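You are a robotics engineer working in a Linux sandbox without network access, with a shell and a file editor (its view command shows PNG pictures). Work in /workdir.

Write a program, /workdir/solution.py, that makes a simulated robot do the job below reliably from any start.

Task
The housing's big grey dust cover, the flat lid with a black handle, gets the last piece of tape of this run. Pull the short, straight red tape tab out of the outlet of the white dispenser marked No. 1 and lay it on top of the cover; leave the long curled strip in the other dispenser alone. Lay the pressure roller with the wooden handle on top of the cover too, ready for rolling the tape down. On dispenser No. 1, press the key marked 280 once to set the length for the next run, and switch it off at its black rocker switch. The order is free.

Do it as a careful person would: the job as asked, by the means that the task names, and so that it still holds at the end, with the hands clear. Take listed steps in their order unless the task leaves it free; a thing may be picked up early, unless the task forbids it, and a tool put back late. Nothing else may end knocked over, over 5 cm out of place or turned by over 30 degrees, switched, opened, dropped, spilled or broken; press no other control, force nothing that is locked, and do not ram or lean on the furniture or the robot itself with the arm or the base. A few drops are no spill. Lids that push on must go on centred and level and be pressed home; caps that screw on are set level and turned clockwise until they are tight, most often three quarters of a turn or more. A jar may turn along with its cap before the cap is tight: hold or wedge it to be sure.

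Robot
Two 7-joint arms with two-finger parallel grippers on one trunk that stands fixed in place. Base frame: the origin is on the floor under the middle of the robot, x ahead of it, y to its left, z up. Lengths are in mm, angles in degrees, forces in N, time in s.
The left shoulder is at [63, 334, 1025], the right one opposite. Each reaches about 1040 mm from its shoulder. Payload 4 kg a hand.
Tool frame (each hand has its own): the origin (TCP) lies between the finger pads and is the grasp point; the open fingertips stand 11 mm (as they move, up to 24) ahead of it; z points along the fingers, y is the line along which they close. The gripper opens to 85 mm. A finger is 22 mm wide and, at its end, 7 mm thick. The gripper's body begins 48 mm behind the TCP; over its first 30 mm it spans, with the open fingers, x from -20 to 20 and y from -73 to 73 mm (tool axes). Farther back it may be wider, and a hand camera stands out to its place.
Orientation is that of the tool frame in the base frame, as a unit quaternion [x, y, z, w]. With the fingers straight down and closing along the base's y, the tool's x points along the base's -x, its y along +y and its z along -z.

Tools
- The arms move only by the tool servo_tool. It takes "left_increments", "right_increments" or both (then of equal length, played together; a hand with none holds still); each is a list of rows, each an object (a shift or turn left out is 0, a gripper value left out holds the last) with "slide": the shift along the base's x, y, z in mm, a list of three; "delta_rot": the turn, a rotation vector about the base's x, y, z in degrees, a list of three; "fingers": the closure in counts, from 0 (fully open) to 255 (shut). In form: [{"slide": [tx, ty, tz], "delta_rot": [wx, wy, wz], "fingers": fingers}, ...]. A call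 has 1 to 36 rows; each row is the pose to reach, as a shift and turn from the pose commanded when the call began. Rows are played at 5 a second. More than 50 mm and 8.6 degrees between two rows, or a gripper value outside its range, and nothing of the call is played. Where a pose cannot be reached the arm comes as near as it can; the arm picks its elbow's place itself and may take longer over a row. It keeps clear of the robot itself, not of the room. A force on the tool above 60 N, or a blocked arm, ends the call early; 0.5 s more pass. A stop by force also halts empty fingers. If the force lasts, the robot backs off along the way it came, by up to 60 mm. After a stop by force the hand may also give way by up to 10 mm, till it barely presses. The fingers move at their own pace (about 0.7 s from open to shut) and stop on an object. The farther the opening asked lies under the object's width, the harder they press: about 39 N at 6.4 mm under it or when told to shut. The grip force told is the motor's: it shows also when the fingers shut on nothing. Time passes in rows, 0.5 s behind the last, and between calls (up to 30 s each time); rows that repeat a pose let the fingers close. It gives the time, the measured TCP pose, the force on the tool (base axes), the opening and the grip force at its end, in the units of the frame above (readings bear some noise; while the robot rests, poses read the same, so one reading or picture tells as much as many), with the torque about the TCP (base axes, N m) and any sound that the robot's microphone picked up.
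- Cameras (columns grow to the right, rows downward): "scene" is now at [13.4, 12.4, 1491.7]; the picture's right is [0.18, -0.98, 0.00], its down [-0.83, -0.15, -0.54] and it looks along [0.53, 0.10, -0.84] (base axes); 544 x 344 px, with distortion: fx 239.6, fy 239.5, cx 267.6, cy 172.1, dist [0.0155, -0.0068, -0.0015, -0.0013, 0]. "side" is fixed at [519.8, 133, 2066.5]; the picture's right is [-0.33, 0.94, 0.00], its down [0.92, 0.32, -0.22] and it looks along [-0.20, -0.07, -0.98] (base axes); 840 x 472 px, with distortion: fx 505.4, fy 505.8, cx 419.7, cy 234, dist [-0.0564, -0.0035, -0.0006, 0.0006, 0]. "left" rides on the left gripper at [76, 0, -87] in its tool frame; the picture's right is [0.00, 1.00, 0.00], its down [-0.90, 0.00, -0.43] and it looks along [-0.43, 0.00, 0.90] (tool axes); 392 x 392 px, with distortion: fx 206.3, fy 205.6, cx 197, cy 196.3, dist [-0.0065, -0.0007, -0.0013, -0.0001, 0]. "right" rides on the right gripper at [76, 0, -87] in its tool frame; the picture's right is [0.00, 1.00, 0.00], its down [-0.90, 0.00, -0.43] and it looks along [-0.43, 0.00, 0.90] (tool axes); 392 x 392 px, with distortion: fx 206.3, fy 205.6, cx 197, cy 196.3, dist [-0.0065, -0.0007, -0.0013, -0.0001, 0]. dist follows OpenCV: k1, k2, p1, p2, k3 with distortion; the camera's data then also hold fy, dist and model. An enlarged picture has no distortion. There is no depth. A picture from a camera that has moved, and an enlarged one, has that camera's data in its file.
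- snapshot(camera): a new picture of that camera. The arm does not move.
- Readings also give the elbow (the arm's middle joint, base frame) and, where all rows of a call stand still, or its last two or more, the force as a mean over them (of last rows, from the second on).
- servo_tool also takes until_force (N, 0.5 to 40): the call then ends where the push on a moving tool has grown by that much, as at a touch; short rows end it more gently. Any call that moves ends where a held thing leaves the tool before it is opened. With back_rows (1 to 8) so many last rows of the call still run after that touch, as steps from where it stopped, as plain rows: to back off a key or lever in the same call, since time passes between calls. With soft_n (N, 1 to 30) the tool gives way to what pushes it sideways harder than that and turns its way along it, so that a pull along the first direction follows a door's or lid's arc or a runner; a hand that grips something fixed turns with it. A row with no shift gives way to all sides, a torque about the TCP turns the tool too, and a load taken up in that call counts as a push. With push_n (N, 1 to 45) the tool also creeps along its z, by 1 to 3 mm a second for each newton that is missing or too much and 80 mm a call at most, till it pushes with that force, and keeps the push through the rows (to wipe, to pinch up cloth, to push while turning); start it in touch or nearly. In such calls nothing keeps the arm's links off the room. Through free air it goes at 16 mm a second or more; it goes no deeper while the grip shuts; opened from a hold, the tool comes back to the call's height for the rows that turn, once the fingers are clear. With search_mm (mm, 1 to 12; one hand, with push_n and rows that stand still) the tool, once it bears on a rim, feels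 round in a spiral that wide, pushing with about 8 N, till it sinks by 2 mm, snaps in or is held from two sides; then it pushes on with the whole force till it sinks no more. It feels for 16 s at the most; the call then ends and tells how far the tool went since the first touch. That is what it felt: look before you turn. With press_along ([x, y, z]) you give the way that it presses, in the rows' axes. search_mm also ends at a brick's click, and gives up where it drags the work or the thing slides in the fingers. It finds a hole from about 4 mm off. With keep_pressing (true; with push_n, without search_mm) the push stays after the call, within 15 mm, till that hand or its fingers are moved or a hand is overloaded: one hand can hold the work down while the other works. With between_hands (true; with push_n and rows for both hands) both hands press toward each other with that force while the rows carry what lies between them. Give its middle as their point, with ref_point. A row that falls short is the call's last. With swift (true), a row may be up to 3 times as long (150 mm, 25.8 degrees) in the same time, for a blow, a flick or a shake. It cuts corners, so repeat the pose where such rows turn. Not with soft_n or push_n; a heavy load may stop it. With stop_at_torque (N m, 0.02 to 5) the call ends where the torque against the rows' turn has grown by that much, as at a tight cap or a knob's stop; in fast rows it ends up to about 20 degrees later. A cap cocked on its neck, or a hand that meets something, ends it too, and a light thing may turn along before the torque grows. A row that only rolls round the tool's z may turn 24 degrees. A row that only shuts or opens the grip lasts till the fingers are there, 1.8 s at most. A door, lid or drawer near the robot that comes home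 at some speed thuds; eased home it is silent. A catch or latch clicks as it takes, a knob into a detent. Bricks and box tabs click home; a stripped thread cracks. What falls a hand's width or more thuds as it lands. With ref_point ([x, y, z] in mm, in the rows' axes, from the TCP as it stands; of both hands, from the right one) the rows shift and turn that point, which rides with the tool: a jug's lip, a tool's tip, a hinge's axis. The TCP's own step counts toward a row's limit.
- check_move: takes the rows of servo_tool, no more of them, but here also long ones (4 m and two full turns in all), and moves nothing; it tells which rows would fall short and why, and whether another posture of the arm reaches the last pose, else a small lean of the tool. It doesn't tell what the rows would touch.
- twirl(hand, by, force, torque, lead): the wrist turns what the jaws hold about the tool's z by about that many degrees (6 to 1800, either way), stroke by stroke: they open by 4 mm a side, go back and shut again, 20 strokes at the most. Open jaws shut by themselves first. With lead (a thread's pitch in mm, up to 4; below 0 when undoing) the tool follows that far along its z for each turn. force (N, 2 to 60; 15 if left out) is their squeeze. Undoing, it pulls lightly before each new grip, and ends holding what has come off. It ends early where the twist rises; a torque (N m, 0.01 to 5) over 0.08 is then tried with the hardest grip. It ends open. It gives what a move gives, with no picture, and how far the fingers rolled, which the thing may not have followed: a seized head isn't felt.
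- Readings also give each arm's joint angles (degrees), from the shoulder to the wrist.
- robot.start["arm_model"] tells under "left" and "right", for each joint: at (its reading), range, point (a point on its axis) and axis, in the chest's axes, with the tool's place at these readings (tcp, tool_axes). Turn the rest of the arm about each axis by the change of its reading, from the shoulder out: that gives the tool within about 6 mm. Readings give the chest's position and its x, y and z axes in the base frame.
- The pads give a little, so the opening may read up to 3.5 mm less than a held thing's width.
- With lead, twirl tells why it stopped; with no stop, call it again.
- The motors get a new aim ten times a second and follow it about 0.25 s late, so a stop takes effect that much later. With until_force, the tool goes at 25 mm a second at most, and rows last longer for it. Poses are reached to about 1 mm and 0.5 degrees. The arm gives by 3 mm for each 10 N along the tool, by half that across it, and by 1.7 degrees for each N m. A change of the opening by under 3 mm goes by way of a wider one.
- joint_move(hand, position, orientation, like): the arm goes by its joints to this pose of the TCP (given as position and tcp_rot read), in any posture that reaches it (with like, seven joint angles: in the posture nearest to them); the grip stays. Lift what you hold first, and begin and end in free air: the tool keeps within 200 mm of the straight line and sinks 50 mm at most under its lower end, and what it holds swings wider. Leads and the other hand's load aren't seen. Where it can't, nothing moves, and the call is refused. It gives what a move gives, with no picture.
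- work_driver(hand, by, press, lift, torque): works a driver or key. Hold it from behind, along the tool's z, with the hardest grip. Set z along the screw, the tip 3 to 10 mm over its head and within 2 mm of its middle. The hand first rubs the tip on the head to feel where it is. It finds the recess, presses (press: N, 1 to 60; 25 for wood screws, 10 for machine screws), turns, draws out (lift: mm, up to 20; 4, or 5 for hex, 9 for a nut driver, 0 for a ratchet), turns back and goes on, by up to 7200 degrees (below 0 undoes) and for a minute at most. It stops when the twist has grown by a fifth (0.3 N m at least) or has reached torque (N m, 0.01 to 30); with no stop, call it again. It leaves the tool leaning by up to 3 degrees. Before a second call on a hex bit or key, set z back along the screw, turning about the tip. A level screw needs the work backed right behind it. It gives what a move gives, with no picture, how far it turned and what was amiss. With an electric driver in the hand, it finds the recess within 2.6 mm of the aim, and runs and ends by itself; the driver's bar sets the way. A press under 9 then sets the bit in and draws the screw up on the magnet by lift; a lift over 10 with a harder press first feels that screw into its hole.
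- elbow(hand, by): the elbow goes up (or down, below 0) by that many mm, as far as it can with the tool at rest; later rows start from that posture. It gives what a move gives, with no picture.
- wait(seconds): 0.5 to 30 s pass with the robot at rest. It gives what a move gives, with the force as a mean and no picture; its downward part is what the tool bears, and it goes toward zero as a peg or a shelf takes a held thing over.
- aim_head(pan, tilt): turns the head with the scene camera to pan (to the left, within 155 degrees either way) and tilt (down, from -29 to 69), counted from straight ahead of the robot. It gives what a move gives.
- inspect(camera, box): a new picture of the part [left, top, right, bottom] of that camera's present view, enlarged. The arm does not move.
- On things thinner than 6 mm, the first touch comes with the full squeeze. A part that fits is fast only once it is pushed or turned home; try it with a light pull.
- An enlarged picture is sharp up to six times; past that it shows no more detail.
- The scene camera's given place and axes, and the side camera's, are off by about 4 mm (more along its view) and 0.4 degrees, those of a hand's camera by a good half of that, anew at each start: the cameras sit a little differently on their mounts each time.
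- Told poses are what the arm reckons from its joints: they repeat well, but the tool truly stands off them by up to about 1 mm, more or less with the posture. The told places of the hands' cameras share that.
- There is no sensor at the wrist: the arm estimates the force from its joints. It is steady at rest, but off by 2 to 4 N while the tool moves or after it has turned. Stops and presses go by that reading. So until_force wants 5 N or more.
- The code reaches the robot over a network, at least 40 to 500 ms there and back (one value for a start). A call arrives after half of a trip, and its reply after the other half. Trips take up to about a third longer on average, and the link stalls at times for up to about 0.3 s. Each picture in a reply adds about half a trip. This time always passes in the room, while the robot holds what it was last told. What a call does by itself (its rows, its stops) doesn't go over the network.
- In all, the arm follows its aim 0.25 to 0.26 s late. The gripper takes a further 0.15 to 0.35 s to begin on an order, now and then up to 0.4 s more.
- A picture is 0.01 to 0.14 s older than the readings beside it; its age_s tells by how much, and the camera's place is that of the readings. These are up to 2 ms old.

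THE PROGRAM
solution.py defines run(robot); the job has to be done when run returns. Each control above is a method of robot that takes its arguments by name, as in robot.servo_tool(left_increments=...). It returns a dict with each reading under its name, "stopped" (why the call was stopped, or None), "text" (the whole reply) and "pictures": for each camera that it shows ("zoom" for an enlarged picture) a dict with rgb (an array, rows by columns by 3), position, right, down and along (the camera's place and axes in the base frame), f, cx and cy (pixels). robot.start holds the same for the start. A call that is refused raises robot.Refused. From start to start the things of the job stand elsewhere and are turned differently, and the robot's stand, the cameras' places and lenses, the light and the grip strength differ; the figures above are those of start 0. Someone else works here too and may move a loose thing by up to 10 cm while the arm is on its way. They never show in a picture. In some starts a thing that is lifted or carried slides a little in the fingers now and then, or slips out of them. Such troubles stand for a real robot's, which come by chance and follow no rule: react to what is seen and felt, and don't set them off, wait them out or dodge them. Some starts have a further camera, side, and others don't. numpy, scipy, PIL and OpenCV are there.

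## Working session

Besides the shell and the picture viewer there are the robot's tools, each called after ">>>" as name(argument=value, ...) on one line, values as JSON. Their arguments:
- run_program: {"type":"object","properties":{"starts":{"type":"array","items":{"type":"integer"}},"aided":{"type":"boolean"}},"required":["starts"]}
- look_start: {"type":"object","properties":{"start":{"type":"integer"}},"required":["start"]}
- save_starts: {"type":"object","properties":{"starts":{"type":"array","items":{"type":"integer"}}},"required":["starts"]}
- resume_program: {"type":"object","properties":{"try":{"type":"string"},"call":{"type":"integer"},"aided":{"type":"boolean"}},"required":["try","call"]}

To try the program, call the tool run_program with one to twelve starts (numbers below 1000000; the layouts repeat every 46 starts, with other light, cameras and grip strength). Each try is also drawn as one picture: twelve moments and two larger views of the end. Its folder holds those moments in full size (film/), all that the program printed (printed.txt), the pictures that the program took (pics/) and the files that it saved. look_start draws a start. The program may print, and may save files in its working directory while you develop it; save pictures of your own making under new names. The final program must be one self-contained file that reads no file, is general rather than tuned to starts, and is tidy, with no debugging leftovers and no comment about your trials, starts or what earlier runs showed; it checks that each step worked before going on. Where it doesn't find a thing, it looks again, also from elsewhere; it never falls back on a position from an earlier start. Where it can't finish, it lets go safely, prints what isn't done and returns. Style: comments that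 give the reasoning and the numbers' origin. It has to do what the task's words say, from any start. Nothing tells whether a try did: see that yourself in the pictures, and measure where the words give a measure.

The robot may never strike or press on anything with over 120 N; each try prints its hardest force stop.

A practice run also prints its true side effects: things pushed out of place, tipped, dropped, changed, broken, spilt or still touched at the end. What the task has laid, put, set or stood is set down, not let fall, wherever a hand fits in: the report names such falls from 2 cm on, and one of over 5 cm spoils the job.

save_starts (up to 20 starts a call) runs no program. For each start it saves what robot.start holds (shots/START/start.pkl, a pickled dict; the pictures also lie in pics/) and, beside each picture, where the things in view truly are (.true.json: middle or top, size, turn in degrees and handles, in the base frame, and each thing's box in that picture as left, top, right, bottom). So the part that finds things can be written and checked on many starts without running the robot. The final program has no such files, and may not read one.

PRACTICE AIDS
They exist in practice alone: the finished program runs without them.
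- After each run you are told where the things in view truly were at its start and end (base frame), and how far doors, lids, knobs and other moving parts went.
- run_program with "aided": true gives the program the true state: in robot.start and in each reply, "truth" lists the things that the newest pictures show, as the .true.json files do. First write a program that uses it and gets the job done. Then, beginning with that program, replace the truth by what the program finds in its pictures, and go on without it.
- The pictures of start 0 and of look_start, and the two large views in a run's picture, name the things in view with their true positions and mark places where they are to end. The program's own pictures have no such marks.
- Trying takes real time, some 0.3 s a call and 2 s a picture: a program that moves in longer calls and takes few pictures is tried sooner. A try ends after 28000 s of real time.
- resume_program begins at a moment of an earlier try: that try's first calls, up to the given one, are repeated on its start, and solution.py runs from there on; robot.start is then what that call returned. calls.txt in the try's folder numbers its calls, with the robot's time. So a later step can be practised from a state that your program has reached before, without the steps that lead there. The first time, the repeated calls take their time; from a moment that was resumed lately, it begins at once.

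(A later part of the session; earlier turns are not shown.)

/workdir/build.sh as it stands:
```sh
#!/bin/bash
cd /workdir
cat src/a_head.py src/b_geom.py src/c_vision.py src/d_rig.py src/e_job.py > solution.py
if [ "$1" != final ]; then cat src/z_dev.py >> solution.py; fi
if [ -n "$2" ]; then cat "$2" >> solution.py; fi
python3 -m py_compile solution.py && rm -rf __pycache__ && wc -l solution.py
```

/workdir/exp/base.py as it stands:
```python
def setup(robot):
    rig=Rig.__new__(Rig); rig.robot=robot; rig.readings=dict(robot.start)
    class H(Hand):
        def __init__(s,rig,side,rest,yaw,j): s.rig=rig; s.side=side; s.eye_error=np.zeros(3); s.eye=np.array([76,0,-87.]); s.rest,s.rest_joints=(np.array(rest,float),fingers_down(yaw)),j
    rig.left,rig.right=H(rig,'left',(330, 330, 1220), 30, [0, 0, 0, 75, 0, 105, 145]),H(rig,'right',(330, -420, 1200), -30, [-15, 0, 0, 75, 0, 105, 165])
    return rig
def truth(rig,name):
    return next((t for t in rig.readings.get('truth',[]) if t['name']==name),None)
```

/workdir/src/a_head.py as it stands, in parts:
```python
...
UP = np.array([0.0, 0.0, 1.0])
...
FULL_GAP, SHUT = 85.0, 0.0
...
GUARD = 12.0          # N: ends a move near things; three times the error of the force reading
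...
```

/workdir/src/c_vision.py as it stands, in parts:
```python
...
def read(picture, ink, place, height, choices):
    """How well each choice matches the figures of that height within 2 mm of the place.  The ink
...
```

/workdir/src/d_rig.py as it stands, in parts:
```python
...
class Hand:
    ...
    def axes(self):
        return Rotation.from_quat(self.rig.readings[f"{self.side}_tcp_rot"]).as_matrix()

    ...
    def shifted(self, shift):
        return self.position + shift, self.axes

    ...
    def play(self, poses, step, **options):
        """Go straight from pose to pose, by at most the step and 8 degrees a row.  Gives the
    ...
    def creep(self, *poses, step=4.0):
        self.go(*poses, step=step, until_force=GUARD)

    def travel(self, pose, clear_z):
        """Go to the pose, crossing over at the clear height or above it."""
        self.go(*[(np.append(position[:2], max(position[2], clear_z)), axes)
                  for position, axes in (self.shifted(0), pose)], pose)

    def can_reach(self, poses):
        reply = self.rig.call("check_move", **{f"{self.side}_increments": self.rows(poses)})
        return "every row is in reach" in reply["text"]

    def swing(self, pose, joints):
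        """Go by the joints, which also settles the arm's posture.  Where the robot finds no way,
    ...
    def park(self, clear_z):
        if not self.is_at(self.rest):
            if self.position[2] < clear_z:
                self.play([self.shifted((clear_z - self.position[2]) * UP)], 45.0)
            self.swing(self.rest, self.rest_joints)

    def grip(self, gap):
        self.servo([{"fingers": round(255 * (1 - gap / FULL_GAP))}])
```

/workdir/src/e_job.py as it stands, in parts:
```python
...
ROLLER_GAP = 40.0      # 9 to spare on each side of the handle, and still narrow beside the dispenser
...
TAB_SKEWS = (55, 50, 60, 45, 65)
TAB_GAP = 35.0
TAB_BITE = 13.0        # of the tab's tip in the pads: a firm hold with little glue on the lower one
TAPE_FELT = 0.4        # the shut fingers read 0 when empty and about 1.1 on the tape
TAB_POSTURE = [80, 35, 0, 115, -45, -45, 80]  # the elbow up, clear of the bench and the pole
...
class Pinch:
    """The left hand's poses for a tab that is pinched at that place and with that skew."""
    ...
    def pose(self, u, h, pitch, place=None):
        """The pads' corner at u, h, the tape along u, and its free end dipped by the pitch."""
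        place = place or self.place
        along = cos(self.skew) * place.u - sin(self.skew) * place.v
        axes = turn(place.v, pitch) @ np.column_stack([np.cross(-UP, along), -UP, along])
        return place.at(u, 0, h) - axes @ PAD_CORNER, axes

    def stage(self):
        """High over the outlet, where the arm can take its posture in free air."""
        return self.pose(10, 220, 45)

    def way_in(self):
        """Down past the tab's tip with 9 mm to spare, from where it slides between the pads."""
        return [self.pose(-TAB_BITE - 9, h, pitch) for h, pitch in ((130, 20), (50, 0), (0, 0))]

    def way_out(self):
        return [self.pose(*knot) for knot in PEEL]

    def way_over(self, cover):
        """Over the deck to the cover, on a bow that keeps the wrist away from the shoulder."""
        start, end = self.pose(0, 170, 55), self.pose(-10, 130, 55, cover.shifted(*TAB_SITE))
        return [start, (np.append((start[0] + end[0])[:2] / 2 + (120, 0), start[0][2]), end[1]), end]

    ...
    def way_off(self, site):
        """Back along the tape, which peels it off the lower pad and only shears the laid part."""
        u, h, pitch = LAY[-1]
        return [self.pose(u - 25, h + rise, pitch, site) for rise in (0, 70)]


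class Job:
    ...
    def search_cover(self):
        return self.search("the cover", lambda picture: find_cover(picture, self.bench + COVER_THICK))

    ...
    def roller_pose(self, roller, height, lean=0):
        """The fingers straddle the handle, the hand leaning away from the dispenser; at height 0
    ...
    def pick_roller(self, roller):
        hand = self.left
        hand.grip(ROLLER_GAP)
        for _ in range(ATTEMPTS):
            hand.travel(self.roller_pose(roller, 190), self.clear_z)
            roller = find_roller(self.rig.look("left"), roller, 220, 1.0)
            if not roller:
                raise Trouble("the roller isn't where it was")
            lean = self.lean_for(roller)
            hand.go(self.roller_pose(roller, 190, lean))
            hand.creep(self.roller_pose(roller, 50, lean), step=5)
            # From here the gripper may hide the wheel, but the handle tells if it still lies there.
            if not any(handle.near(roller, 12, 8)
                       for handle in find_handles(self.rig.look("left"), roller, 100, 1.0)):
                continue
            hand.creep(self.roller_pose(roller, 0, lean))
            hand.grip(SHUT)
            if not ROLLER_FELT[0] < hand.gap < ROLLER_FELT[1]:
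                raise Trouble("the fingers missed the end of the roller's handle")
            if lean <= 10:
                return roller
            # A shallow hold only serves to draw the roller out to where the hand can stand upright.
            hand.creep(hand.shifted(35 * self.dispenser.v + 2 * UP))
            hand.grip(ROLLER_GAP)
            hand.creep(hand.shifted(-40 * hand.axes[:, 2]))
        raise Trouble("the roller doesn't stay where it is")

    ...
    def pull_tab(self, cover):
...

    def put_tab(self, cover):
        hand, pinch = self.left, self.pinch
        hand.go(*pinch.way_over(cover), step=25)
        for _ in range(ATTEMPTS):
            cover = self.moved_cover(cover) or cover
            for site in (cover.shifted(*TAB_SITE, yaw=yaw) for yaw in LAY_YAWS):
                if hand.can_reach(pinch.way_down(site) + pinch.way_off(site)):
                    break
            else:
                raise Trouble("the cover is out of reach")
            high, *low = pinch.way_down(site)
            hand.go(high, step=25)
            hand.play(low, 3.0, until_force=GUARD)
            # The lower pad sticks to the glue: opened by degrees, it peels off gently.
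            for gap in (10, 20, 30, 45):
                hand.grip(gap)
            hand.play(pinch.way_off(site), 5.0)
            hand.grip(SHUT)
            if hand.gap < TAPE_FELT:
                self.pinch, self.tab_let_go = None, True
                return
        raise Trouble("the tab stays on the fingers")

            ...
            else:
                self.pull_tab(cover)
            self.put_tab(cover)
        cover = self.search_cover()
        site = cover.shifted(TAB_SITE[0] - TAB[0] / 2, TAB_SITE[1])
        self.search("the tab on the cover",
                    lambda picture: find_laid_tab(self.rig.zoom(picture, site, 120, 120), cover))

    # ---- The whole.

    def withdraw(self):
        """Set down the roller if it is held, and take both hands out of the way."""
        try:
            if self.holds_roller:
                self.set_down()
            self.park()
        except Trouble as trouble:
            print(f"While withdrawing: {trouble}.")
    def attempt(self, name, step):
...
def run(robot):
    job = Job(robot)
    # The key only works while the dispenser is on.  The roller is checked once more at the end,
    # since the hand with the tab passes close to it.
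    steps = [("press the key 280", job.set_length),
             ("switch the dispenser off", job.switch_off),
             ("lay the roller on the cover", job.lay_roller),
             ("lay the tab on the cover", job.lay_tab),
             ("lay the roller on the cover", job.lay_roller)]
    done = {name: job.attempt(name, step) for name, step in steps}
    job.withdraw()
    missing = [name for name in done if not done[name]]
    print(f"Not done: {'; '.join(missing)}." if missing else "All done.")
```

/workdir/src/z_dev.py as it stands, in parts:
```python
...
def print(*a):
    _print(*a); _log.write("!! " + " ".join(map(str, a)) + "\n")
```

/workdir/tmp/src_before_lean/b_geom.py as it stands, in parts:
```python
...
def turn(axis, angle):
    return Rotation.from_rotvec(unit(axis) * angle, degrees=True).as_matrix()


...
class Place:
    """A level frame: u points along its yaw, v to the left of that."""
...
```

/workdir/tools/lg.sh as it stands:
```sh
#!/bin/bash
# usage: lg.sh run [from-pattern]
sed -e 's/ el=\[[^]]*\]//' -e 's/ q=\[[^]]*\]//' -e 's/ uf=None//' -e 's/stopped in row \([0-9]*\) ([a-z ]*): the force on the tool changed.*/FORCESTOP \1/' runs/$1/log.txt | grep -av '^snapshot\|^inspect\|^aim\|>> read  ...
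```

>>> resume_program(try="022_start19", call=28, aided=true)

```text
start 19: the program ran to its end; ended at 50 s after 3 calls; force stops 0; side effects: none; picture: runs/023_start19/film.png
truly, at the start (base frame, mm): tape tab middle [411.0, -209.0, 859.0], its own corners [[380.0, -203.0, 856.0], [383.0, -223.0, 856.0], [442.0, -215.0, 860.0], [439.0, -195.0, 860.0]], 100% lying open; dust cover middle [620.0, 350.0, 806.0], turned -90.0 degrees; pressure roller middle [521.0, -52.0, 793.0], turned 2.0 degrees; first dispenser short length key middle [525.0, -252.0, 936.0], slid to -0.0 (shut 0.0, open 2.0); first dispenser power switch middle [462.0, -261.0, 939.0], turned to 7.0 degrees (shut -7.0, open 7.0); first dispenser roller knob middle [458.0, -203.0, 946.0], turned to 70.0 degrees (shut -70.0, open 70.0); first dispenser feed key middle [487.0, -257.0, 936.0], slid to -0.0 (shut 0.0, open 2.0); first dispenser tab length key middle [506.0, -255.0, 936.0], slid to -0.0 (shut 0.0, open 2.0); second dispenser roller knob middle [476.0, -343.0, 946.0], turned to 70.0 degrees (shut -70.0, open 70.0); first dispenser long length key middle [544.0, -250.0, 936.0], slid to -0.0 (shut 0.0, open 2.0); second dispenser power switch middle [480.0, -401.0, 939.0], turned to 7.0 degrees (shut -7.0, open 7.0); first dispenser mode switch middle [598.0, -243.0, 939.0], turned to -7.0 degrees (shut -7.0, open 7.0); second dispenser feed key middle [505.0, -397.0, 936.0], slid to -0.0 (shut 0.0, open 2.0); second dispenser tab length key middle [524.0, -395.0, 936.0], slid to -0.0 (shut 0.0, open 2.0); second dispenser short length key middle [543.0, -392.0, 936.0], slid to -0.0 (shut 0.0, open 2.0); second dispenser long length key middle [562.0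, -390.0, 936.0], slid to -0.0 (shut 0.0, open 2.0)
truly, at the end (base frame, mm): tape tab middle [411.0, -209.0, 859.0], its own corners [[380.0, -203.0, 856.0], [383.0, -223.0, 856.0], [442.0, -215.0, 860.0], [439.0, -195.0, 860.0]], 100% lying open; dust cover middle [620.0, 350.0, 806.0], turned -90.0 degrees; pressure roller middle [521.0, -52.0, 793.0], turned 2.0 degrees; first dispenser short length key middle [525.0, -252.0, 936.0], slid to -0.0 (shut 0.0, open 2.0); first dispenser power switch middle [462.0, -261.0, 939.0], turned to 7.0 degrees (shut -7.0, open 7.0); first dispenser tab length key middle [506.0, -255.0, 936.0], slid to -0.0 (shut 0.0, open 2.0); first dispenser long length key middle [544.0, -250.0, 936.0], slid to -0.0 (shut 0.0, open 2.0); first dispenser feed key middle [487.0, -257.0, 936.0], slid to -0.0 (shut 0.0, open 2.0); first dispenser mode switch middle [598.0, -242.0, 939.0], turned to -7.0 degrees (shut -7.0, open 7.0); first dispenser roller knob middle [458.0, -203.0, 946.0], turned to 70.0 degrees (shut -70.0, open 70.0); second dispenser roller knob middle [476.0, -343.0, 946.0], turned to 70.0 degrees (shut -70.0, open 70.0); first dispenser reel hub middle [615.0, -188.0, 910.0], turned to 0.0 degrees (shut 0.0, open 360.0); first tape dispenser middle [533.0, -209.0, 857.0], turned -82.0 degrees; tape roll middle [632.0, -321.0, 909.0], turned -82.0 degrees; second dispenser short length key middle [543.0, -392.0, 936.0], slid to -0.0 (shut 0.0, open 2.0); second dispenser long length key middle [562.0, -390.0, 936.0], slid to -0.0 (shut 0.0, open 2.0)
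truly, parts that move: first dispenser short length key slides from 0 (shut) to 2 (open) mm: -0 at the start, -0 to 1.1 on the way, -0 at the end; first dispenser power switch turns from -7 (shut) to 7 (open) degrees: 7 at the start, 7 to 7 on the way, 7 at the end; first dispenser roller knob turns from -70 (shut) to 70 (open) degrees: 70 at the start, 70 to 70 on the way, 70 at the end; first dispenser feed key slides from 0 (shut) to 2 (open) mm: -0 at the start, -0 to -0 on the way, -0 at the end; first dispenser tab length key slides from 0 (shut) to 2 (open) mm: -0 at the start, -0 to -0 on the way, -0 at the end; second dispenser roller knob turns from -70 (shut) to 70 (open) degrees: 70 at the start, 70 to 70 on the way, 70 at the end; first dispenser long length key slides from 0 (shut) to 2 (open) mm: -0 at the start, -0 to -0 on the way, -0 at the end; second dispenser power switch turns from -7 (shut) to 7 (open) degrees: 7 at the start, 7 to 7 on the way, 7 at the end
clock: 48.6
left_position: [330.4, 330.2, 1220.2]
left_tcp_rot: [-0.256, 0.967, -0.001, 0.001]
left_contact_force: [0.4, -0.1, -0.6]
left_wrist_torque: [0.0, -0.13, -0.15]
left_finger_gap: 85.1
left_grip_force: 0.1
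left_joint angles: [3.3, -4.6, 3.3, 78.8, 0.2, 105.6, 150.3]
left_elbow: [27.0, 337.1, 1444.2]
right_position: [525.2, -251.5, 959.9]
right_tcp_rot: [0.656, 0.755, 0.0, -0.001]
right_contact_force: [-0.1, -0.4, 3.6]
right_wrist_torque: [-0.09, -0.04, -0.07]
right_finger_gap: 0.0
right_grip_force: 10.3
right_joint angles: [5.8, 26.5, -5.4, 88.5, 2.5, 65.1, 86.4]
right_elbow: [247.1, 
{'name': 'first dispenser short length key', 'centre': [525.0, -252.0, 935.0], 'handles': [[525.0, -252.0, 936.0]], 'moves': 'slides', 'axis': [0.0, 0.0, -1.0], 'now': 1.1, 'shut_open': [0.0, 2.0]}
{'name': 'first dispenser short length key', 'centre': [525.0, -252.0, 935.0], 'handles': [[525.0, -252.0, 936.0]], 'moves': 'slides', 'axis': [0.0, 0.0, -1.0], 'now': 1.0, 'shut_open': [0.0, 2.0]}
```

```bash
cd /workdir && cat exp/base.py > exp/e14.py && cat >> exp/e14.py <<'E'

def make_job(robot, disp):
    job=Job.__new__(Job); job.rig=setup(robot); job.left,job.right=job.rig.left,job.rig.right
    job.bench,job.bench_felt=779.9,True; job.dispenser=disp; job.roller_set_down=job.tab_let_go=False; job.pinch=None
    return job
def run(robot):
    job=make_job(robot, Place((461.8,-254.6,933.9),7.6))
    print(job.attempt("roller", job.lay_roller))
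E
./build.sh dev exp/e14.py
```

```text
1108 solution.py
```

>>> resume_program(try="020_start17", call=56, aided=true)

```text
start 17: the program ran to its end; ended at 134 s after 27 calls; force stops 0; side effects: none; picture: runs/024_start17/film.png
truly, at the start (base frame, mm): tape tab middle [361.0, -209.0, 859.0], its own corners [[330.0, -203.0, 856.0], [333.0, -223.0, 856.0], [392.0, -215.0, 860.0], [389.0, -195.0, 860.0]], 100% lying open; dust cover middle [570.0, 350.0, 806.0], turned -90.0 degrees; pressure roller middle [476.0, -61.0, 793.0], turned -179.0 degrees; first dispenser short length key middle [475.0, -252.0, 936.0], slid to -0.0 (shut 0.0, open 2.0); first dispenser power switch middle [412.0, -261.0, 939.0], turned to 7.0 degrees (shut -7.0, open 7.0); first dispenser roller knob middle [408.0, -203.0, 946.0], turned to 70.0 degrees (shut -70.0, open 70.0); first dispenser feed key middle [437.0, -257.0, 936.0], slid to -0.0 (shut 0.0, open 2.0); first dispenser tab length key middle [456.0, -255.0, 936.0], slid to -0.0 (shut 0.0, open 2.0); second dispenser roller knob middle [426.0, -343.0, 946.0], turned to 70.0 degrees (shut -70.0, open 70.0); first dispenser long length key middle [494.0, -250.0, 936.0], slid to -0.0 (shut 0.0, open 2.0); second dispenser power switch middle [430.0, -401.0, 939.0], turned to 7.0 degrees (shut -7.0, open 7.0); first dispenser mode switch middle [548.0, -243.0, 939.0], turned to -7.0 degrees (shut -7.0, open 7.0); second dispenser feed key middle [455.0, -397.0, 936.0], slid to -0.0 (shut 0.0, open 2.0); second dispenser tab length key middle [474.0, -395.0, 936.0], slid to -0.0 (shut 0.0, open 2.0); second dispenser short length key middle [493.0, -392.0, 936.0], slid to -0.0 (shut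 0.0, open 2.0); second dispenser long length key middle [512.0, -390.0, 936.0], slid to -0.0 (shut 0.0, open 2.0)
truly, at the end (base frame, mm): tape tab middle [361.0, -209.0, 859.0], its own corners [[330.0, -203.0, 856.0], [333.0, -223.0, 856.0], [392.0, -215.0, 860.0], [389.0, -195.0, 860.0]], 100% lying open; dust cover middle [570.0, 350.0, 806.0], turned -90.0 degrees; pressure roller middle [565.0, 120.0, 796.0], turned -157.0 degrees; first dispenser short length key middle [475.0, -252.0, 936.0], slid to -0.0 (shut 0.0, open 2.0); first dispenser power switch middle [412.0, -261.0, 939.0], turned to -7.0 degrees (shut -7.0, open 7.0); second dispenser power switch middle [430.0, -401.0, 939.0], turned to 7.0 degrees (shut -7.0, open 7.0); second dispenser roller knob middle [426.0, -343.0, 946.0], turned to 70.0 degrees (shut -70.0, open 70.0); second dispenser feed key middle [455.0, -397.0, 936.0], slid to -0.0 (shut 0.0, open 2.0); second dispenser tab length key middle [474.0, -395.0, 936.0], slid to -0.0 (shut 0.0, open 2.0); second dispenser short length key middle [493.0, -392.0, 936.0], slid to -0.0 (shut 0.0, open 2.0); second dispenser long length key middle [512.0, -390.0, 936.0], slid to -0.0 (shut 0.0, open 2.0); first dispenser feed key middle [437.0, -257.0, 936.0], slid to -0.0 (shut 0.0, open 2.0); first dispenser tab length key middle [456.0, -255.0, 936.0], slid to -0.0 (shut 0.0, open 2.0); first dispenser roller knob middle [408.0, -203.0, 946.0], turned to 70.0 degrees (shut -70.0, open 70.0); second dispenser mode switch middle [566.0, -383.0, 939.0], turned to -7.0 degrees (shut -7.0, open 7.0); first dispenser long length key middle [494.0, -250.0, 936.0], slid to -0.0 (shut 0.0, open 2.0)
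truly, parts that move: first dispenser short length key slides from 0 (shut) to 2 (open) mm: -0 at the start, -0 to -0 on the way, -0 at the end; first dispenser power switch turns from -7 (shut) to 7 (open) degrees: 7 at the start, -7 to 7 on the way, -7 at the end; first dispenser roller knob turns from -70 (shut) to 70 (open) degrees: 70 at the start, 70 to 70 on the way, 70 at the end; first dispenser feed key slides from 0 (shut) to 2 (open) mm: -0 at the start, -0 to -0 on the way, -0 at the end; first dispenser tab length key slides from 0 (shut) to 2 (open) mm: -0 at the start, -0 to -0 on the way, -0 at the end; second dispenser roller knob turns from -70 (shut) to 70 (open) degrees: 70 at the start, 70 to 70 on the way, 70 at the end; first dispenser long length key slides from 0 (shut) to 2 (open) mm: -0 at the start, -0 to -0 on the way, -0 at the end; second dispenser power switch turns from -7 (shut) to 7 (open) degrees: 7 at the start, 7 to 7 on the way, 7 at the end
True
```

```bash
cd /workdir && tools/lg.sh 024_start17
```

```text
   TRUE tab [ 331.5 -213.   856. ] -> [ 390.5 -205.   860. ] dip -4
   TRUE dust cover ([570.0, 350.0, 806.0], -90.0, 0)
   TRUE pressure roller ([475.0, -83.0, 793.0], 166.0, 0)
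   >> find_cover -> P([571.8, 346.8, 782.9],0.0)
   >> find_roller -> P([513.4, -95.2, 791.9],166.4)
t=95.0 servo left n=1 p=[329.8, 329.9, 1219.9] F=[2.3, 0.1, -1.0] gap=40.5 gf=0.0  
   TRUE first tape dispenser ([483.0, -209.0, 857.0], -82.0, 0)
t=98.5 servo left n=14 p=[470.9, -85.3, 996.8] F=[-0.5, -0.4, 0.2] gap=40.5 gf=0.1  
   >> find_roller -> P([507.7, -93.3, 791.9],166.4)
   >> lean_for -> 10
t=99.7 servo left n=2 p=[460.0, -45.9, 996.6] F=[0.4, -1.0, -1.1] gap=40.5 gf=0.0  
t=104.7 servo left n=22 uf=12.0 p=[462.0, -66.2, 889.3] F=[-0.1, 1.6, 0.7] gap=40.5 gf=0.0  
t=106.5 servo left n=6 uf=12.0 p=[464.1, -71.1, 859.9] F=[-0.6, 0.5, 0.2] gap=40.5 gf=0.0  
t=109.8 servo left n=13 uf=12.0 p=[464.7, -79.8, 810.3] F=[0.4, -0.6, 1.1] gap=40.5 gf=0.0  
   TRUE pressure roller ([474.0, -85.0, 793.0], 165.0, 0)
t=111.2 servo left n=1 p=[464.8, -79.8, 810.5] F=[-0.2, -0.6, 1.2] gap=20.5 gf=36.4  
   TRUE pressure roller ([474.0, -84.0, 827.0], 165.0, 0)
t=114.5 servo left n=9 uf=12.0 p=[464.3, -79.6, 844.5] F=[0.9, 1.0, -3.4] gap=20.5 gf=35.8  
   >> overlap -> 0.97
   TRUE pressure roller ([565.0, 119.0, 826.0], -156.0, 10)
t=118.2 servo left n=11 p=[556.9, 114.7, 844.4] F=[2.3, -0.3, -3.4] gap=20.5 gf=35.4  
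   TRUE pressure roller ([565.0, 118.0, 827.0], -156.0, 10)
   >> moved_cover -> None
   TRUE pressure roller ([565.0, 118.0, 798.0], -156.0, 10)
t=124.1 servo left n=21 uf=6 p=[556.7, 114.2, 815.7] F=[0.1, -0.8, 1.7] gap=20.5 gf=35.6 FORCESTOP 18
   TRUE pressure roller ([565.0, 120.0, 796.0], -157.0, 0)
t=125.5 servo left n=1 p=[556.8, 114.2, 815.7] F=[1.1, -1.2, 1.5] gap=40.0 gf=0.1  
t=128.1 servo left n=6 p=[557.2, 114.1, 1049.0] F=[-0.7, -2.0, 0.7] gap=40.0 gf=0.1  
t=130.5 joint left n=0 p=[329.8, 329.8, 1219.8] F=[0.4, -0.5, 1.4] gap=40.0 gf=0.0  
   >> find_cover -> P([568.8, 346.8, 782.9],0.5)
   >> find_roller -> P([603.1, 132.6, 791.9],-156.1)
!! True
```

```bash
cd /workdir && python3 - <<'E'
s=open('exp/e14.py').read()
s=s[:s.index('def run(robot)')]
open('exp/base2.py','w').write(s)
s+='''def run(robot):
    job=make_job(robot, Place((461.8,-254.6,933.9),7.6))
    hand=job.left; roller=Place((507.7,-93.3,791.9),166.4)
    hand.grip(ROLLER_GAP); hand.travel(job.roller_pose(roller,190,20),job.clear_z)
    hand.creep(job.roller_pose(roller,0,20)); hand.grip(SHUT)
    p,a=hand.shifted(-26*job.dispenser.v+1*UP)
    hand.creep((p,turn(UP,21)@a)); hand.grip(ROLLER_GAP); hand.creep(hand.shifted(-120*hand.axes[:,2])); job.park()
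    print("set up")
    print(job.attempt("roller", job.lay_roller))
'''
open('exp/e15.py','w').write(s)
E
./build.sh dev exp/e15.py
```

```text
1114 solution.py
```

>>> resume_program(try="020_start17", call=56, aided=true)

```text
start 17: the program ran to its end; ended at 186 s after 50 calls; force stops 0; side effects: none; picture: runs/025_start17/film.png
truly, at the start (base frame, mm): tape tab middle [361.0, -209.0, 859.0], its own corners [[330.0, -203.0, 856.0], [333.0, -223.0, 856.0], [392.0, -215.0, 860.0], [389.0, -195.0, 860.0]], 100% lying open; dust cover middle [570.0, 350.0, 806.0], turned -90.0 degrees; pressure roller middle [476.0, -61.0, 793.0], turned -179.0 degrees; first dispenser short length key middle [475.0, -252.0, 936.0], slid to -0.0 (shut 0.0, open 2.0); first dispenser power switch middle [412.0, -261.0, 939.0], turned to 7.0 degrees (shut -7.0, open 7.0); first dispenser roller knob middle [408.0, -203.0, 946.0], turned to 70.0 degrees (shut -70.0, open 70.0); first dispenser feed key middle [437.0, -257.0, 936.0], slid to -0.0 (shut 0.0, open 2.0); first dispenser tab length key middle [456.0, -255.0, 936.0], slid to -0.0 (shut 0.0, open 2.0); second dispenser roller knob middle [426.0, -343.0, 946.0], turned to 70.0 degrees (shut -70.0, open 70.0); first dispenser long length key middle [494.0, -250.0, 936.0], slid to -0.0 (shut 0.0, open 2.0); second dispenser power switch middle [430.0, -401.0, 939.0], turned to 7.0 degrees (shut -7.0, open 7.0); first dispenser mode switch middle [548.0, -243.0, 939.0], turned to -7.0 degrees (shut -7.0, open 7.0); second dispenser feed key middle [455.0, -397.0, 936.0], slid to -0.0 (shut 0.0, open 2.0); second dispenser tab length key middle [474.0, -395.0, 936.0], slid to -0.0 (shut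 0.0, open 2.0); second dispenser short length key middle [493.0, -392.0, 936.0], slid to -0.0 (shut 0.0, open 2.0); second dispenser long length key middle [512.0, -390.0, 936.0], slid to -0.0 (shut 0.0, open 2.0)
truly, at the end (base frame, mm): tape tab middle [361.0, -209.0, 859.0], its own corners [[330.0, -203.0, 856.0], [333.0, -223.0, 856.0], [392.0, -215.0, 860.0], [389.0, -195.0, 860.0]], 100% lying open; dust cover middle [570.0, 350.0, 806.0], turned -90.0 degrees; pressure roller middle [564.0, 118.0, 796.0], turned -155.0 degrees; first dispenser short length key middle [475.0, -252.0, 936.0], slid to -0.0 (shut 0.0, open 2.0); first dispenser power switch middle [412.0, -261.0, 939.0], turned to -7.0 degrees (shut -7.0, open 7.0); second dispenser power switch middle [430.0, -401.0, 939.0], turned to 7.0 degrees (shut -7.0, open 7.0); second dispenser roller knob middle [426.0, -343.0, 946.0], turned to 70.0 degrees (shut -70.0, open 70.0); second dispenser feed key middle [455.0, -397.0, 936.0], slid to -0.0 (shut 0.0, open 2.0); second dispenser tab length key middle [474.0, -395.0, 936.0], slid to -0.0 (shut 0.0, open 2.0); second dispenser short length key middle [493.0, -392.0, 936.0], slid to -0.0 (shut 0.0, open 2.0); second dispenser long length key middle [512.0, -390.0, 936.0], slid to -0.0 (shut 0.0, open 2.0); first dispenser feed key middle [437.0, -257.0, 936.0], slid to -0.0 (shut 0.0, open 2.0); first dispenser tab length key middle [456.0, -255.0, 936.0], slid to -0.0 (shut 0.0, open 2.0); first dispenser roller knob middle [408.0, -203.0, 946.0], turned to 70.0 degrees (shut -70.0, open 70.0); second dispenser mode switch middle [566.0, -383.0, 939.0], turned to -7.0 degrees (shut -7.0, open 7.0); first dispenser long length key middle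 [494.0, -250.0, 936.0], slid to -0.0 (shut 0.0, open 2.0)
truly, parts that move: first dispenser short length key slides from 0 (shut) to 2 (open) mm: -0 at the start, -0 to -0 on the way, -0 at the end; first dispenser power switch turns from -7 (shut) to 7 (open) degrees: 7 at the start, -7 to 7 on the way, -7 at the end; first dispenser roller knob turns from -70 (shut) to 70 (open) degrees: 70 at the start, 70 to 70 on the way, 70 at the end; first dispenser feed key slides from 0 (shut) to 2 (open) mm: -0 at the start, -0 to -0 on the way, -0 at the end; first dispenser tab length key slides from 0 (shut) to 2 (open) mm: -0 at the start, -0 to -0 on the way, -0 at the end; second dispenser roller knob turns from -70 (shut) to 70 (open) degrees: 70 at the start, 70 to 70 on the way, 70 at the end; first dispenser long length key slides from 0 (shut) to 2 (open) mm: -0 at the start, -0 to -0 on the way, -0 at the end; second dispenser power switch turns from -7 (shut) to 7 (open) degrees: 7 at the start, 7 to 7 on the way, 7 at the end
set up
True
```

```bash
cd /workdir && tools/lg.sh 025_start17
```

```text
   TRUE tab [ 331.5 -213.   856. ] -> [ 390.5 -205.   860. ] dip -4
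   TRUE dust cover ([570.0, 350.0, 806.0], -90.0, 0)
   TRUE pressure roller ([475.0, -83.0, 793.0], 166.0, 0)
t=92.5 servo left n=1 p=[329.7, 329.8, 1219.9] F=[2.0, 0.2, -1.0] gap=40.5 gf=0.0  
   TRUE first tape dispenser ([483.0, -209.0, 857.0], -82.0, 0)
t=95.5 servo left n=12 p=[455.0, -10.6, 993.5] F=[0.0, 0.3, 0.4] gap=40.5 gf=0.1  
t=100.5 servo left n=22 uf=12.0 p=[458.8, -39.0, 910.7] F=[-0.1, -0.2, -0.1] gap=40.5 gf=0.0  
t=105.5 servo left n=22 uf=12.0 p=[463.6, -70.1, 829.9] F=[0.4, 1.3, 0.4] gap=40.5 gf=0.0  
t=106.9 servo left n=4 uf=12.0 p=[464.0, -74.6, 814.2] F=[-0.6, -1.0, 0.6] gap=40.5 gf=0.1  
   TRUE pressure roller ([475.0, -84.0, 793.0], 166.0, 0)
t=108.3 servo left n=1 p=[464.0, -74.5, 814.2] F=[-0.9, -0.3, 0.9] gap=20.5 gf=36.2  
   TRUE pressure roller ([481.0, -106.0, 795.0], -173.0, 0)
t=110.3 servo left n=7 uf=12.0 p=[467.7, -100.6, 815.6] F=[0.1, 0.3, -1.8] gap=20.5 gf=35.6  
   TRUE pressure roller ([481.0, -105.0, 793.0], -173.0, 0)
t=111.5 servo left n=1 p=[467.9, -100.6, 815.7] F=[1.8, 0.3, -1.5] gap=40.5 gf=0.1  
t=116.4 servo left n=22 uf=12.0 p=[453.5, -73.8, 898.6] F=[-0.2, -0.5, -2.0] gap=40.5 gf=0.1  
t=118.6 servo left n=8 uf=12.0 p=[448.0, -64.1, 928.0] F=[0.0, 0.6, -0.3] gap=40.5 gf=0.0  
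t=120.0 servo left n=3 p=[448.1, -63.7, 1050.2] F=[0.8, 0.7, 0.7] gap=40.5 gf=0.1  
t=123.2 joint left n=0 p=[330.1, 330.0, 1220.4] F=[0.6, -1.4, 1.2] gap=40.5 gf=0.0  
!! set up
   >> find_cover -> P([571.8, 346.8, 782.9],0.0)
   >> find_roller -> P([521.0, -103.2, 791.9],-172.7)
t=126.7 servo left n=1 p=[329.9, 330.2, 1219.6] F=[1.4, -0.9, 1.5] gap=40.5 gf=0.2  
t=130.1 servo left n=14 p=[477.2, -109.4, 997.3] F=[-1.2, -1.2, 1.3] gap=40.5 gf=0.1  
   >> find_roller -> P([515.5, -101.6, 791.9],-174.0)
   >> lean_for -> 20
t=131.7 servo left n=3 p=[462.3, -33.4, 991.5] F=[-0.4, -0.9, 1.7] gap=40.5 gf=0.1  
t=136.7 servo left n=22 uf=12.0 p=[467.3, -71.2, 888.9] F=[0.2, 1.9, -0.4] gap=40.5 gf=0.0  
t=138.5 servo left n=6 uf=12.0 p=[467.6, -81.3, 860.4] F=[0.5, 0.0, 0.4] gap=40.5 gf=0.0  
t=141.8 servo left n=13 uf=12.0 p=[471.5, -97.9, 814.3] F=[0.3, 1.5, 0.7] gap=40.5 gf=0.0  
   TRUE pressure roller ([480.0, -104.0, 793.0], -173.0, 0)
t=143.2 servo left n=1 p=[471.4, -98.0, 814.5] F=[1.1, 0.0, 1.7] gap=20.9 gf=35.8  
   TRUE pressure roller ([475.0, -70.0, 795.0], -173.0, 0)
t=145.6 servo left n=9 uf=12.0 p=[466.5, -63.2, 816.1] F=[0.5, -1.5, -1.9] gap=20.9 gf=35.7  
   TRUE pressure roller ([476.0, -70.0, 793.0], -173.0, 0)
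t=146.8 servo left n=1 p=[466.8, -63.4, 816.5] F=[0.3, -2.2, -1.9] gap=39.6 gf=0.1  
t=149.6 servo left n=11 uf=12.0 p=[464.5, -49.7, 853.9] F=[0.2, 1.1, 0.3] gap=39.6 gf=0.1  
t=152.2 servo left n=10 p=[472.1, -106.4, 996.0] F=[-0.6, 1.9, 1.7] gap=39.6 gf=0.0  
   >> find_roller -> P([510.8, -66.4, 791.9],-173.5)
   >> lean_for -> 5
t=153.4 servo left n=2 p=[463.9, -53.3, 997.5] F=[-0.6, -0.8, 1.2] gap=39.6 gf=0.1  
t=158.4 servo left n=22 uf=12.0 p=[465.9, -62.9, 891.3] F=[0.7, 0.7, 1.8] gap=39.6 gf=0.1  
t=160.4 servo left n=7 uf=12.0 p=[466.5, -65.1, 858.3] F=[-0.8, 2.2, -0.6] gap=39.6 gf=0.0  
t=163.7 servo left n=13 uf=12.0 p=[467.5, -70.0, 807.9] F=[0.4, -1.5, -0.4] gap=39.6 gf=0.0  
t=165.5 servo left n=1 p=[467.5, -69.9, 808.2] F=[0.1, -1.0, -0.2] gap=20.5 gf=35.7  
   TRUE pressure roller ([476.0, -71.0, 827.0], -173.0, 0)
t=168.1 servo left n=9 uf=12.0 p=[467.3, -70.4, 842.5] F=[-0.1, 0.5, -2.4] gap=20.5 gf=35.7  
   >> overlap -> 0.98
   TRUE pressure roller ([564.0, 118.0, 827.0], -155.0, 5)
t=171.3 servo left n=11 p=[557.0, 114.6, 842.1] F=[1.6, 0.3, -1.9] gap=20.5 gf=36.0  
   >> moved_cover -> None
   TRUE pressure roller ([564.0, 118.0, 797.0], -155.0, 5)
t=177.2 servo left n=19 uf=6 p=[556.9, 114.4, 812.0] F=[0.1, -0.2, 0.9] gap=20.5 gf=35.6 FORCESTOP 19
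   TRUE pressure roller ([564.0, 118.0, 796.0], -155.0, 0)
t=178.4 servo left n=1 p=[557.0, 114.4, 811.9] F=[0.4, -0.6, 0.9] gap=40.0 gf=0.1  
t=180.3 servo left n=6 p=[555.9, 114.4, 1050.2] F=[-0.5, -0.5, -1.6] gap=40.0 gf=0.0  
t=182.8 joint left n=0 p=[329.5, 330.6, 1220.1] F=[1.0, 0.0, -1.3] gap=40.0 gf=0.0  
   >> find_cover -> P([568.8, 346.8, 782.9],0.0)
   >> find_roller -> P([602.1, 132.5, 791.9],-155.0)
!! True
```

```bash
cd /workdir && python3 - <<'E'
def sub(path, old, new):
    s=open(path).read()
    assert s.count(old)==1,(path,old,s.count(old))
    open(path,'w').write(s.replace(old,new))
sub('src/e_job.py','''            hand.creep(hand.shifted(35 * self.dispenser.v + 2 * UP))
''','''            roller = Place(roller.origin + 35 * self.dispenser.v, roller.yaw)
            hand.creep(self.roller_pose(roller, 2, lean))
''')
sub('src/e_job.py','''    # ---- The whole.
''','''    def return_tab(self):
        """A tab that can't be laid goes back onto its shelf, the way it came off."""
        if self.pinch and self.left.gap >= TAPE_FELT:
            self.left.swing(self.pinch.stage(), TAB_POSTURE)
            self.left.play(self.pinch.way_out()[::-1], 5.0, until_force=GUARD)
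            self.release_tab([self.left.shifted(-25 * self.pinch.place.u)])

    # ---- The whole.
''')
sub('src/e_job.py','''            # The lower pad sticks to the glue: opened by degrees, it peels off gently.
            for gap in (10, 20, 30, 45):
                hand.grip(gap)
            hand.play(pinch.way_off(site), 5.0)
            hand.grip(SHUT)
''','''            self.release_tab(pinch.way_off(site))
            hand.grip(SHUT)
''')
sub('src/e_job.py','''    def put_tab(self, cover):''','''    def release_tab(self, way_off):
        """The lower pad sticks to the glue: opened by degrees, it peels off gently."""
        for gap in (10, 20, 30, 45):
            self.left.grip(gap)
        self.left.play(way_off, 5.0)

    def put_tab(self, cover):''')
sub('src/e_job.py','''    job.withdraw()
    missing''','''    job.attempt("put back the tab", job.return_tab)
    job.withdraw()
    missing''')
E
cp exp/base2.py exp/e16.py; cat >> exp/e16.py <<'E'
def run(robot):
    job=make_job(robot, Place((461.8,-254.6,933.9),7.6))
    hand=job.left
    job.park()
    hand.grip(TAB_GAP)
    # reach for other dispenser places
    for dx,dy in ((-50,50),(-50,-50),(50,50),(50,-50),(-75,75),(75,-75),(-75,-75),(75,75)):
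        place=Place((333.2+dx,-213.7+dy,859.3),7.6).shifted(TAB_BITE,-2,-1.5)
        hand.swing(Pinch(place,55).stage(),TAB_POSTURE)
        res=[]
        for cdx,cdy,cyaw in ((0,0,0),(-40,60,7),(10,50,-7),(-40,-20,-7),(10,-20,7)):
            cover=Place((570+dx+cdx,350+dy+cdy,783),cyaw)
            ok=[s for s in TAB_SKEWS if hand.can_reach([*Pinch(place,s).way_in(),Pinch(place,s).pose(0,0,0),*Pinch(place,s).way_out(),*Pinch(place,s).way_over(cover)])]
            res.append(ok)
        print(dx,dy,res)
    job.park()
    cover=job.search_cover()
    job.pull_tab(cover)
    job.withdraw()
    print(job.attempt("put back",job.return_tab))
    job.withdraw()
E
./build.sh dev exp/e16.py
```

```text
1138 solution.py
```

>>> resume_program(try="020_start17", call=56, aided=true)

```text
start 17: the program ran to its end; ended at 241 s after 245 calls; force stops 0; side effects: none; picture: runs/026_start17/film.png
truly, at the start (base frame, mm): tape tab middle [361.0, -209.0, 859.0], its own corners [[330.0, -203.0, 856.0], [333.0, -223.0, 856.0], [392.0, -215.0, 860.0], [389.0, -195.0, 860.0]], 100% lying open; dust cover middle [570.0, 350.0, 806.0], turned -90.0 degrees; pressure roller middle [476.0, -61.0, 793.0], turned -179.0 degrees; first dispenser short length key middle [475.0, -252.0, 936.0], slid to -0.0 (shut 0.0, open 2.0); first dispenser power switch middle [412.0, -261.0, 939.0], turned to 7.0 degrees (shut -7.0, open 7.0); first dispenser roller knob middle [408.0, -203.0, 946.0], turned to 70.0 degrees (shut -70.0, open 70.0); first dispenser feed key middle [437.0, -257.0, 936.0], slid to -0.0 (shut 0.0, open 2.0); first dispenser tab length key middle [456.0, -255.0, 936.0], slid to -0.0 (shut 0.0, open 2.0); second dispenser roller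 knob middle [426.0, -343.0, 946.0], turned to 70.0 degrees (shut -70.0, open 70.0); first dispenser long length key middle [494.0, -250.0, 936.0], slid to -0.0 (shut 0.0, open 2.0); second dispenser power switch middle [430.0, -401.0, 939.0], turned to 7.0 degrees (shut -7.0, open 7.0); first dispenser mode switch middle [548.0, -243.0, 939.0], turned to -7.0 degrees (shut -7.0, open 7.0); second dispenser feed key middle [455.0, -397.0, 936.0], slid to -0.0 (shut 0.0, open 2.0); second dispenser tab length key middle [474.0, -395.0, 936.0], slid to -0.0 (shut 0.0, open 2.0); second dispenser short length key middle [493.0, -392.0, 936.0], slid to -0.0 (shut 0.0, open 2.0); second dispenser long length key middle [512.0, -390.0, 936.0], slid to -0.0 (shut 0.0, open 2.0)
truly, at the end (base frame, mm): tape tab middle [363.0, -208.0, 859.0], its own corners [[333.0, -202.0, 854.0], [335.0, -222.0, 854.0], [394.0, -214.0, 860.0], [392.0, -194.0, 860.0]], 100% lying open; dust cover middle [570.0, 350.0, 806.0], turned -90.0 degrees; pressure roller middle [475.0, -83.0, 793.0], turned 166.0 degrees; first dispenser short length key middle [475.0, -252.0, 936.0], slid to -0.0 (shut 0.0, open 2.0); first dispenser power switch middle [412.0, -261.0, 939.0], turned to -7.0 degrees (shut -7.0, open 7.0); second dispenser power switch middle [430.0, -401.0, 939.0], turned to 7.0 degrees (shut -7.0, open 7.0); second dispenser roller knob middle [426.0, -343.0, 946.0], turned to 70.0 degrees (shut -70.0, open 70.0); second dispenser feed key middle [455.0, -397.0, 936.0], slid to -0.0 (shut 0.0, open 2.0); second dispenser tab length key middle [474.0, -395.0, 936.0], slid to -0.0 (shut 0.0, open 2.0); second dispenser short length key middle [493.0, -392.0, 936.0], slid to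 -0.0 (shut 0.0, open 2.0); second dispenser long length key middle [512.0, -390.0, 936.0], slid to -0.0 (shut 0.0, open 2.0); first dispenser feed key middle [437.0, -257.0, 936.0], slid to -0.0 (shut 0.0, open 2.0); first dispenser tab length key middle [456.0, -255.0, 936.0], slid to -0.0 (shut 0.0, open 2.0); first dispenser roller knob middle [408.0, -203.0, 946.0], turned to 70.0 degrees (shut -70.0, open 70.0); second dispenser mode switch middle [566.0, -383.0, 939.0], turned to -7.0 degrees (shut -7.0, open 7.0); first dispenser long length key middle [494.0, -250.0, 936.0], slid to -0.0 (shut 0.0, open 2.0)
truly, parts that move: first dispenser short length key slides from 0 (shut) to 2 (open) mm: -0 at the start, -0 to -0 on the way, -0 at the end; first dispenser power switch turns from -7 (shut) to 7 (open) degrees: 7 at the start, -7 to 7 on the way, -7 at the end; first dispenser roller knob turns from -70 (shut) to 70 (open) degrees: 70 at the start, 70 to 70 on the way, 70 at the end; first dispenser feed key slides from 0 (shut) to 2 (open) mm: -0 at the start, -0 to -0 on the way, -0 at the end; first dispenser tab length key slides from 0 (shut) to 2 (open) mm: -0 at the start, -0 to -0 on the way, -0 at the end; second dispenser roller knob turns from -70 (shut) to 70 (open) degrees: 70 at the start, 70 to 70 on the way, 70 at the end; first dispenser long length key slides from 0 (shut) to 2 (open) mm: -0 at the start, -0 to -0 on the way, -0 at the end; second dispenser power switch turns from -7 (shut) to 7 (open) degrees: 7 at the start, 7 to 7 on the way, 7 at the end
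-50 50 [[55, 50, 60], [55, 50, 60], [55, 50, 60], [55, 50, 60], [55, 50, 60]]
-50 -50 [[55, 50, 60, 45, 65], [55, 50, 60, 45, 65], [55, 50, 60, 45, 65], [55, 50, 60, 45, 65], [55, 50, 60, 45, 65]]
50 50 [[55, 50, 60, 45, 65], [55, 50, 60, 45, 65], [55, 50, 60, 45, 65], [55, 50, 60, 45, 65], [55, 50, 60, 45, 65]]
50 -50 [[55, 50, 60, 45, 65], [55, 50, 60, 45, 65], [55, 50, 60, 45, 65], [55, 50, 60, 45, 65], [55, 50, 60, 45, 65]]
-75 75 [[], [], [], [], []]
75 -75 [[55, 50, 60, 45, 65], [55, 50, 60, 45, 65], [55, 50, 60, 45, 65], [55, 50, 60, 45, 65], [55, 50, 60, 45, 65]]
-75 -75 [[60, 65], [60, 65], [60, 65], [60, 65], [60, 65]]
75 75 [[55, 50, 60, 45, 65], [55, 50, 60, 45, 65], [55, 50, 60, 45, 65], [55, 50, 60, 45, 65], [55, 50, 60, 45, 65]]
True
```

```bash
cd /workdir && ls runs | tail -3 && grep -a "check:" runs/026_start17/log.txt | grep -av "every row" | sed -n '1,3p;11,16p' | cut -c1-330; ./build.sh
```

```text
024_start17
025_start17
026_start17
check: left hand would fall short: row 2, 3, 4, 5 (row 2: the arm would meet the robot's body; short by 88.0 mm and 20.0 degrees; another posture of the arm reaches the last pose)
check: left hand would fall short: row 1, 2, 3, 4, 12 (row 1: joint 4 at its end (1 is at the shoulder); short by 24.0 mm and 6.0 degrees; another posture of the arm reaches the last pose)
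check: left hand would fall short: row 2, 3, 4, 5 (row 2: the arm would meet the robot's body; short by 88.0 mm and 20.0 degrees; another posture of the arm reaches the last pose)
check: left hand would fall short: row 3, 8, 9, 10, 11 (row 3: the arm would meet the robot's body; short by 20.0 mm and 0.0 degrees; another posture of the arm reaches the last pose)
check: left hand would fall short: row 3 (row 3: the arm would meet the robot's body; short by 9.0 mm and 0.0 degrees; another posture of the arm reaches the last pose)
check: left hand would fall short: row 1, 2, 3, 4, 5, 6, 7, 8, 9, 10, 11, 12, 13 (row 1: joint 4 at its end (1 is at the shoulder); short by 43.0 mm and 10.0 degrees; another posture of the arm reaches the last pose)
check: left hand would fall short: row 1, 2, 3, 4, 5, 6 (row 1: the arm would meet the robot's body; short by 11.0 mm and 3.0 degrees; another posture of the arm reaches the last pose)
check: left hand would fall short: row 1, 2, 3, 4, 5, 6, 7, 8, 9, 10, 11, 12, 13, 14 (row 1: joint 4 at its end (1 is at the shoulder); short by 56.0 mm and 14.0 degrees; another posture of the arm reaches the last pose)
check: left hand would fall short: row 3, 8, 9, 10, 11, 14 (row 3: the arm would meet the robot's body; short by 20.0 mm and 0.0 degrees; another posture of the arm reaches the last pose)
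1104 solution.py
```

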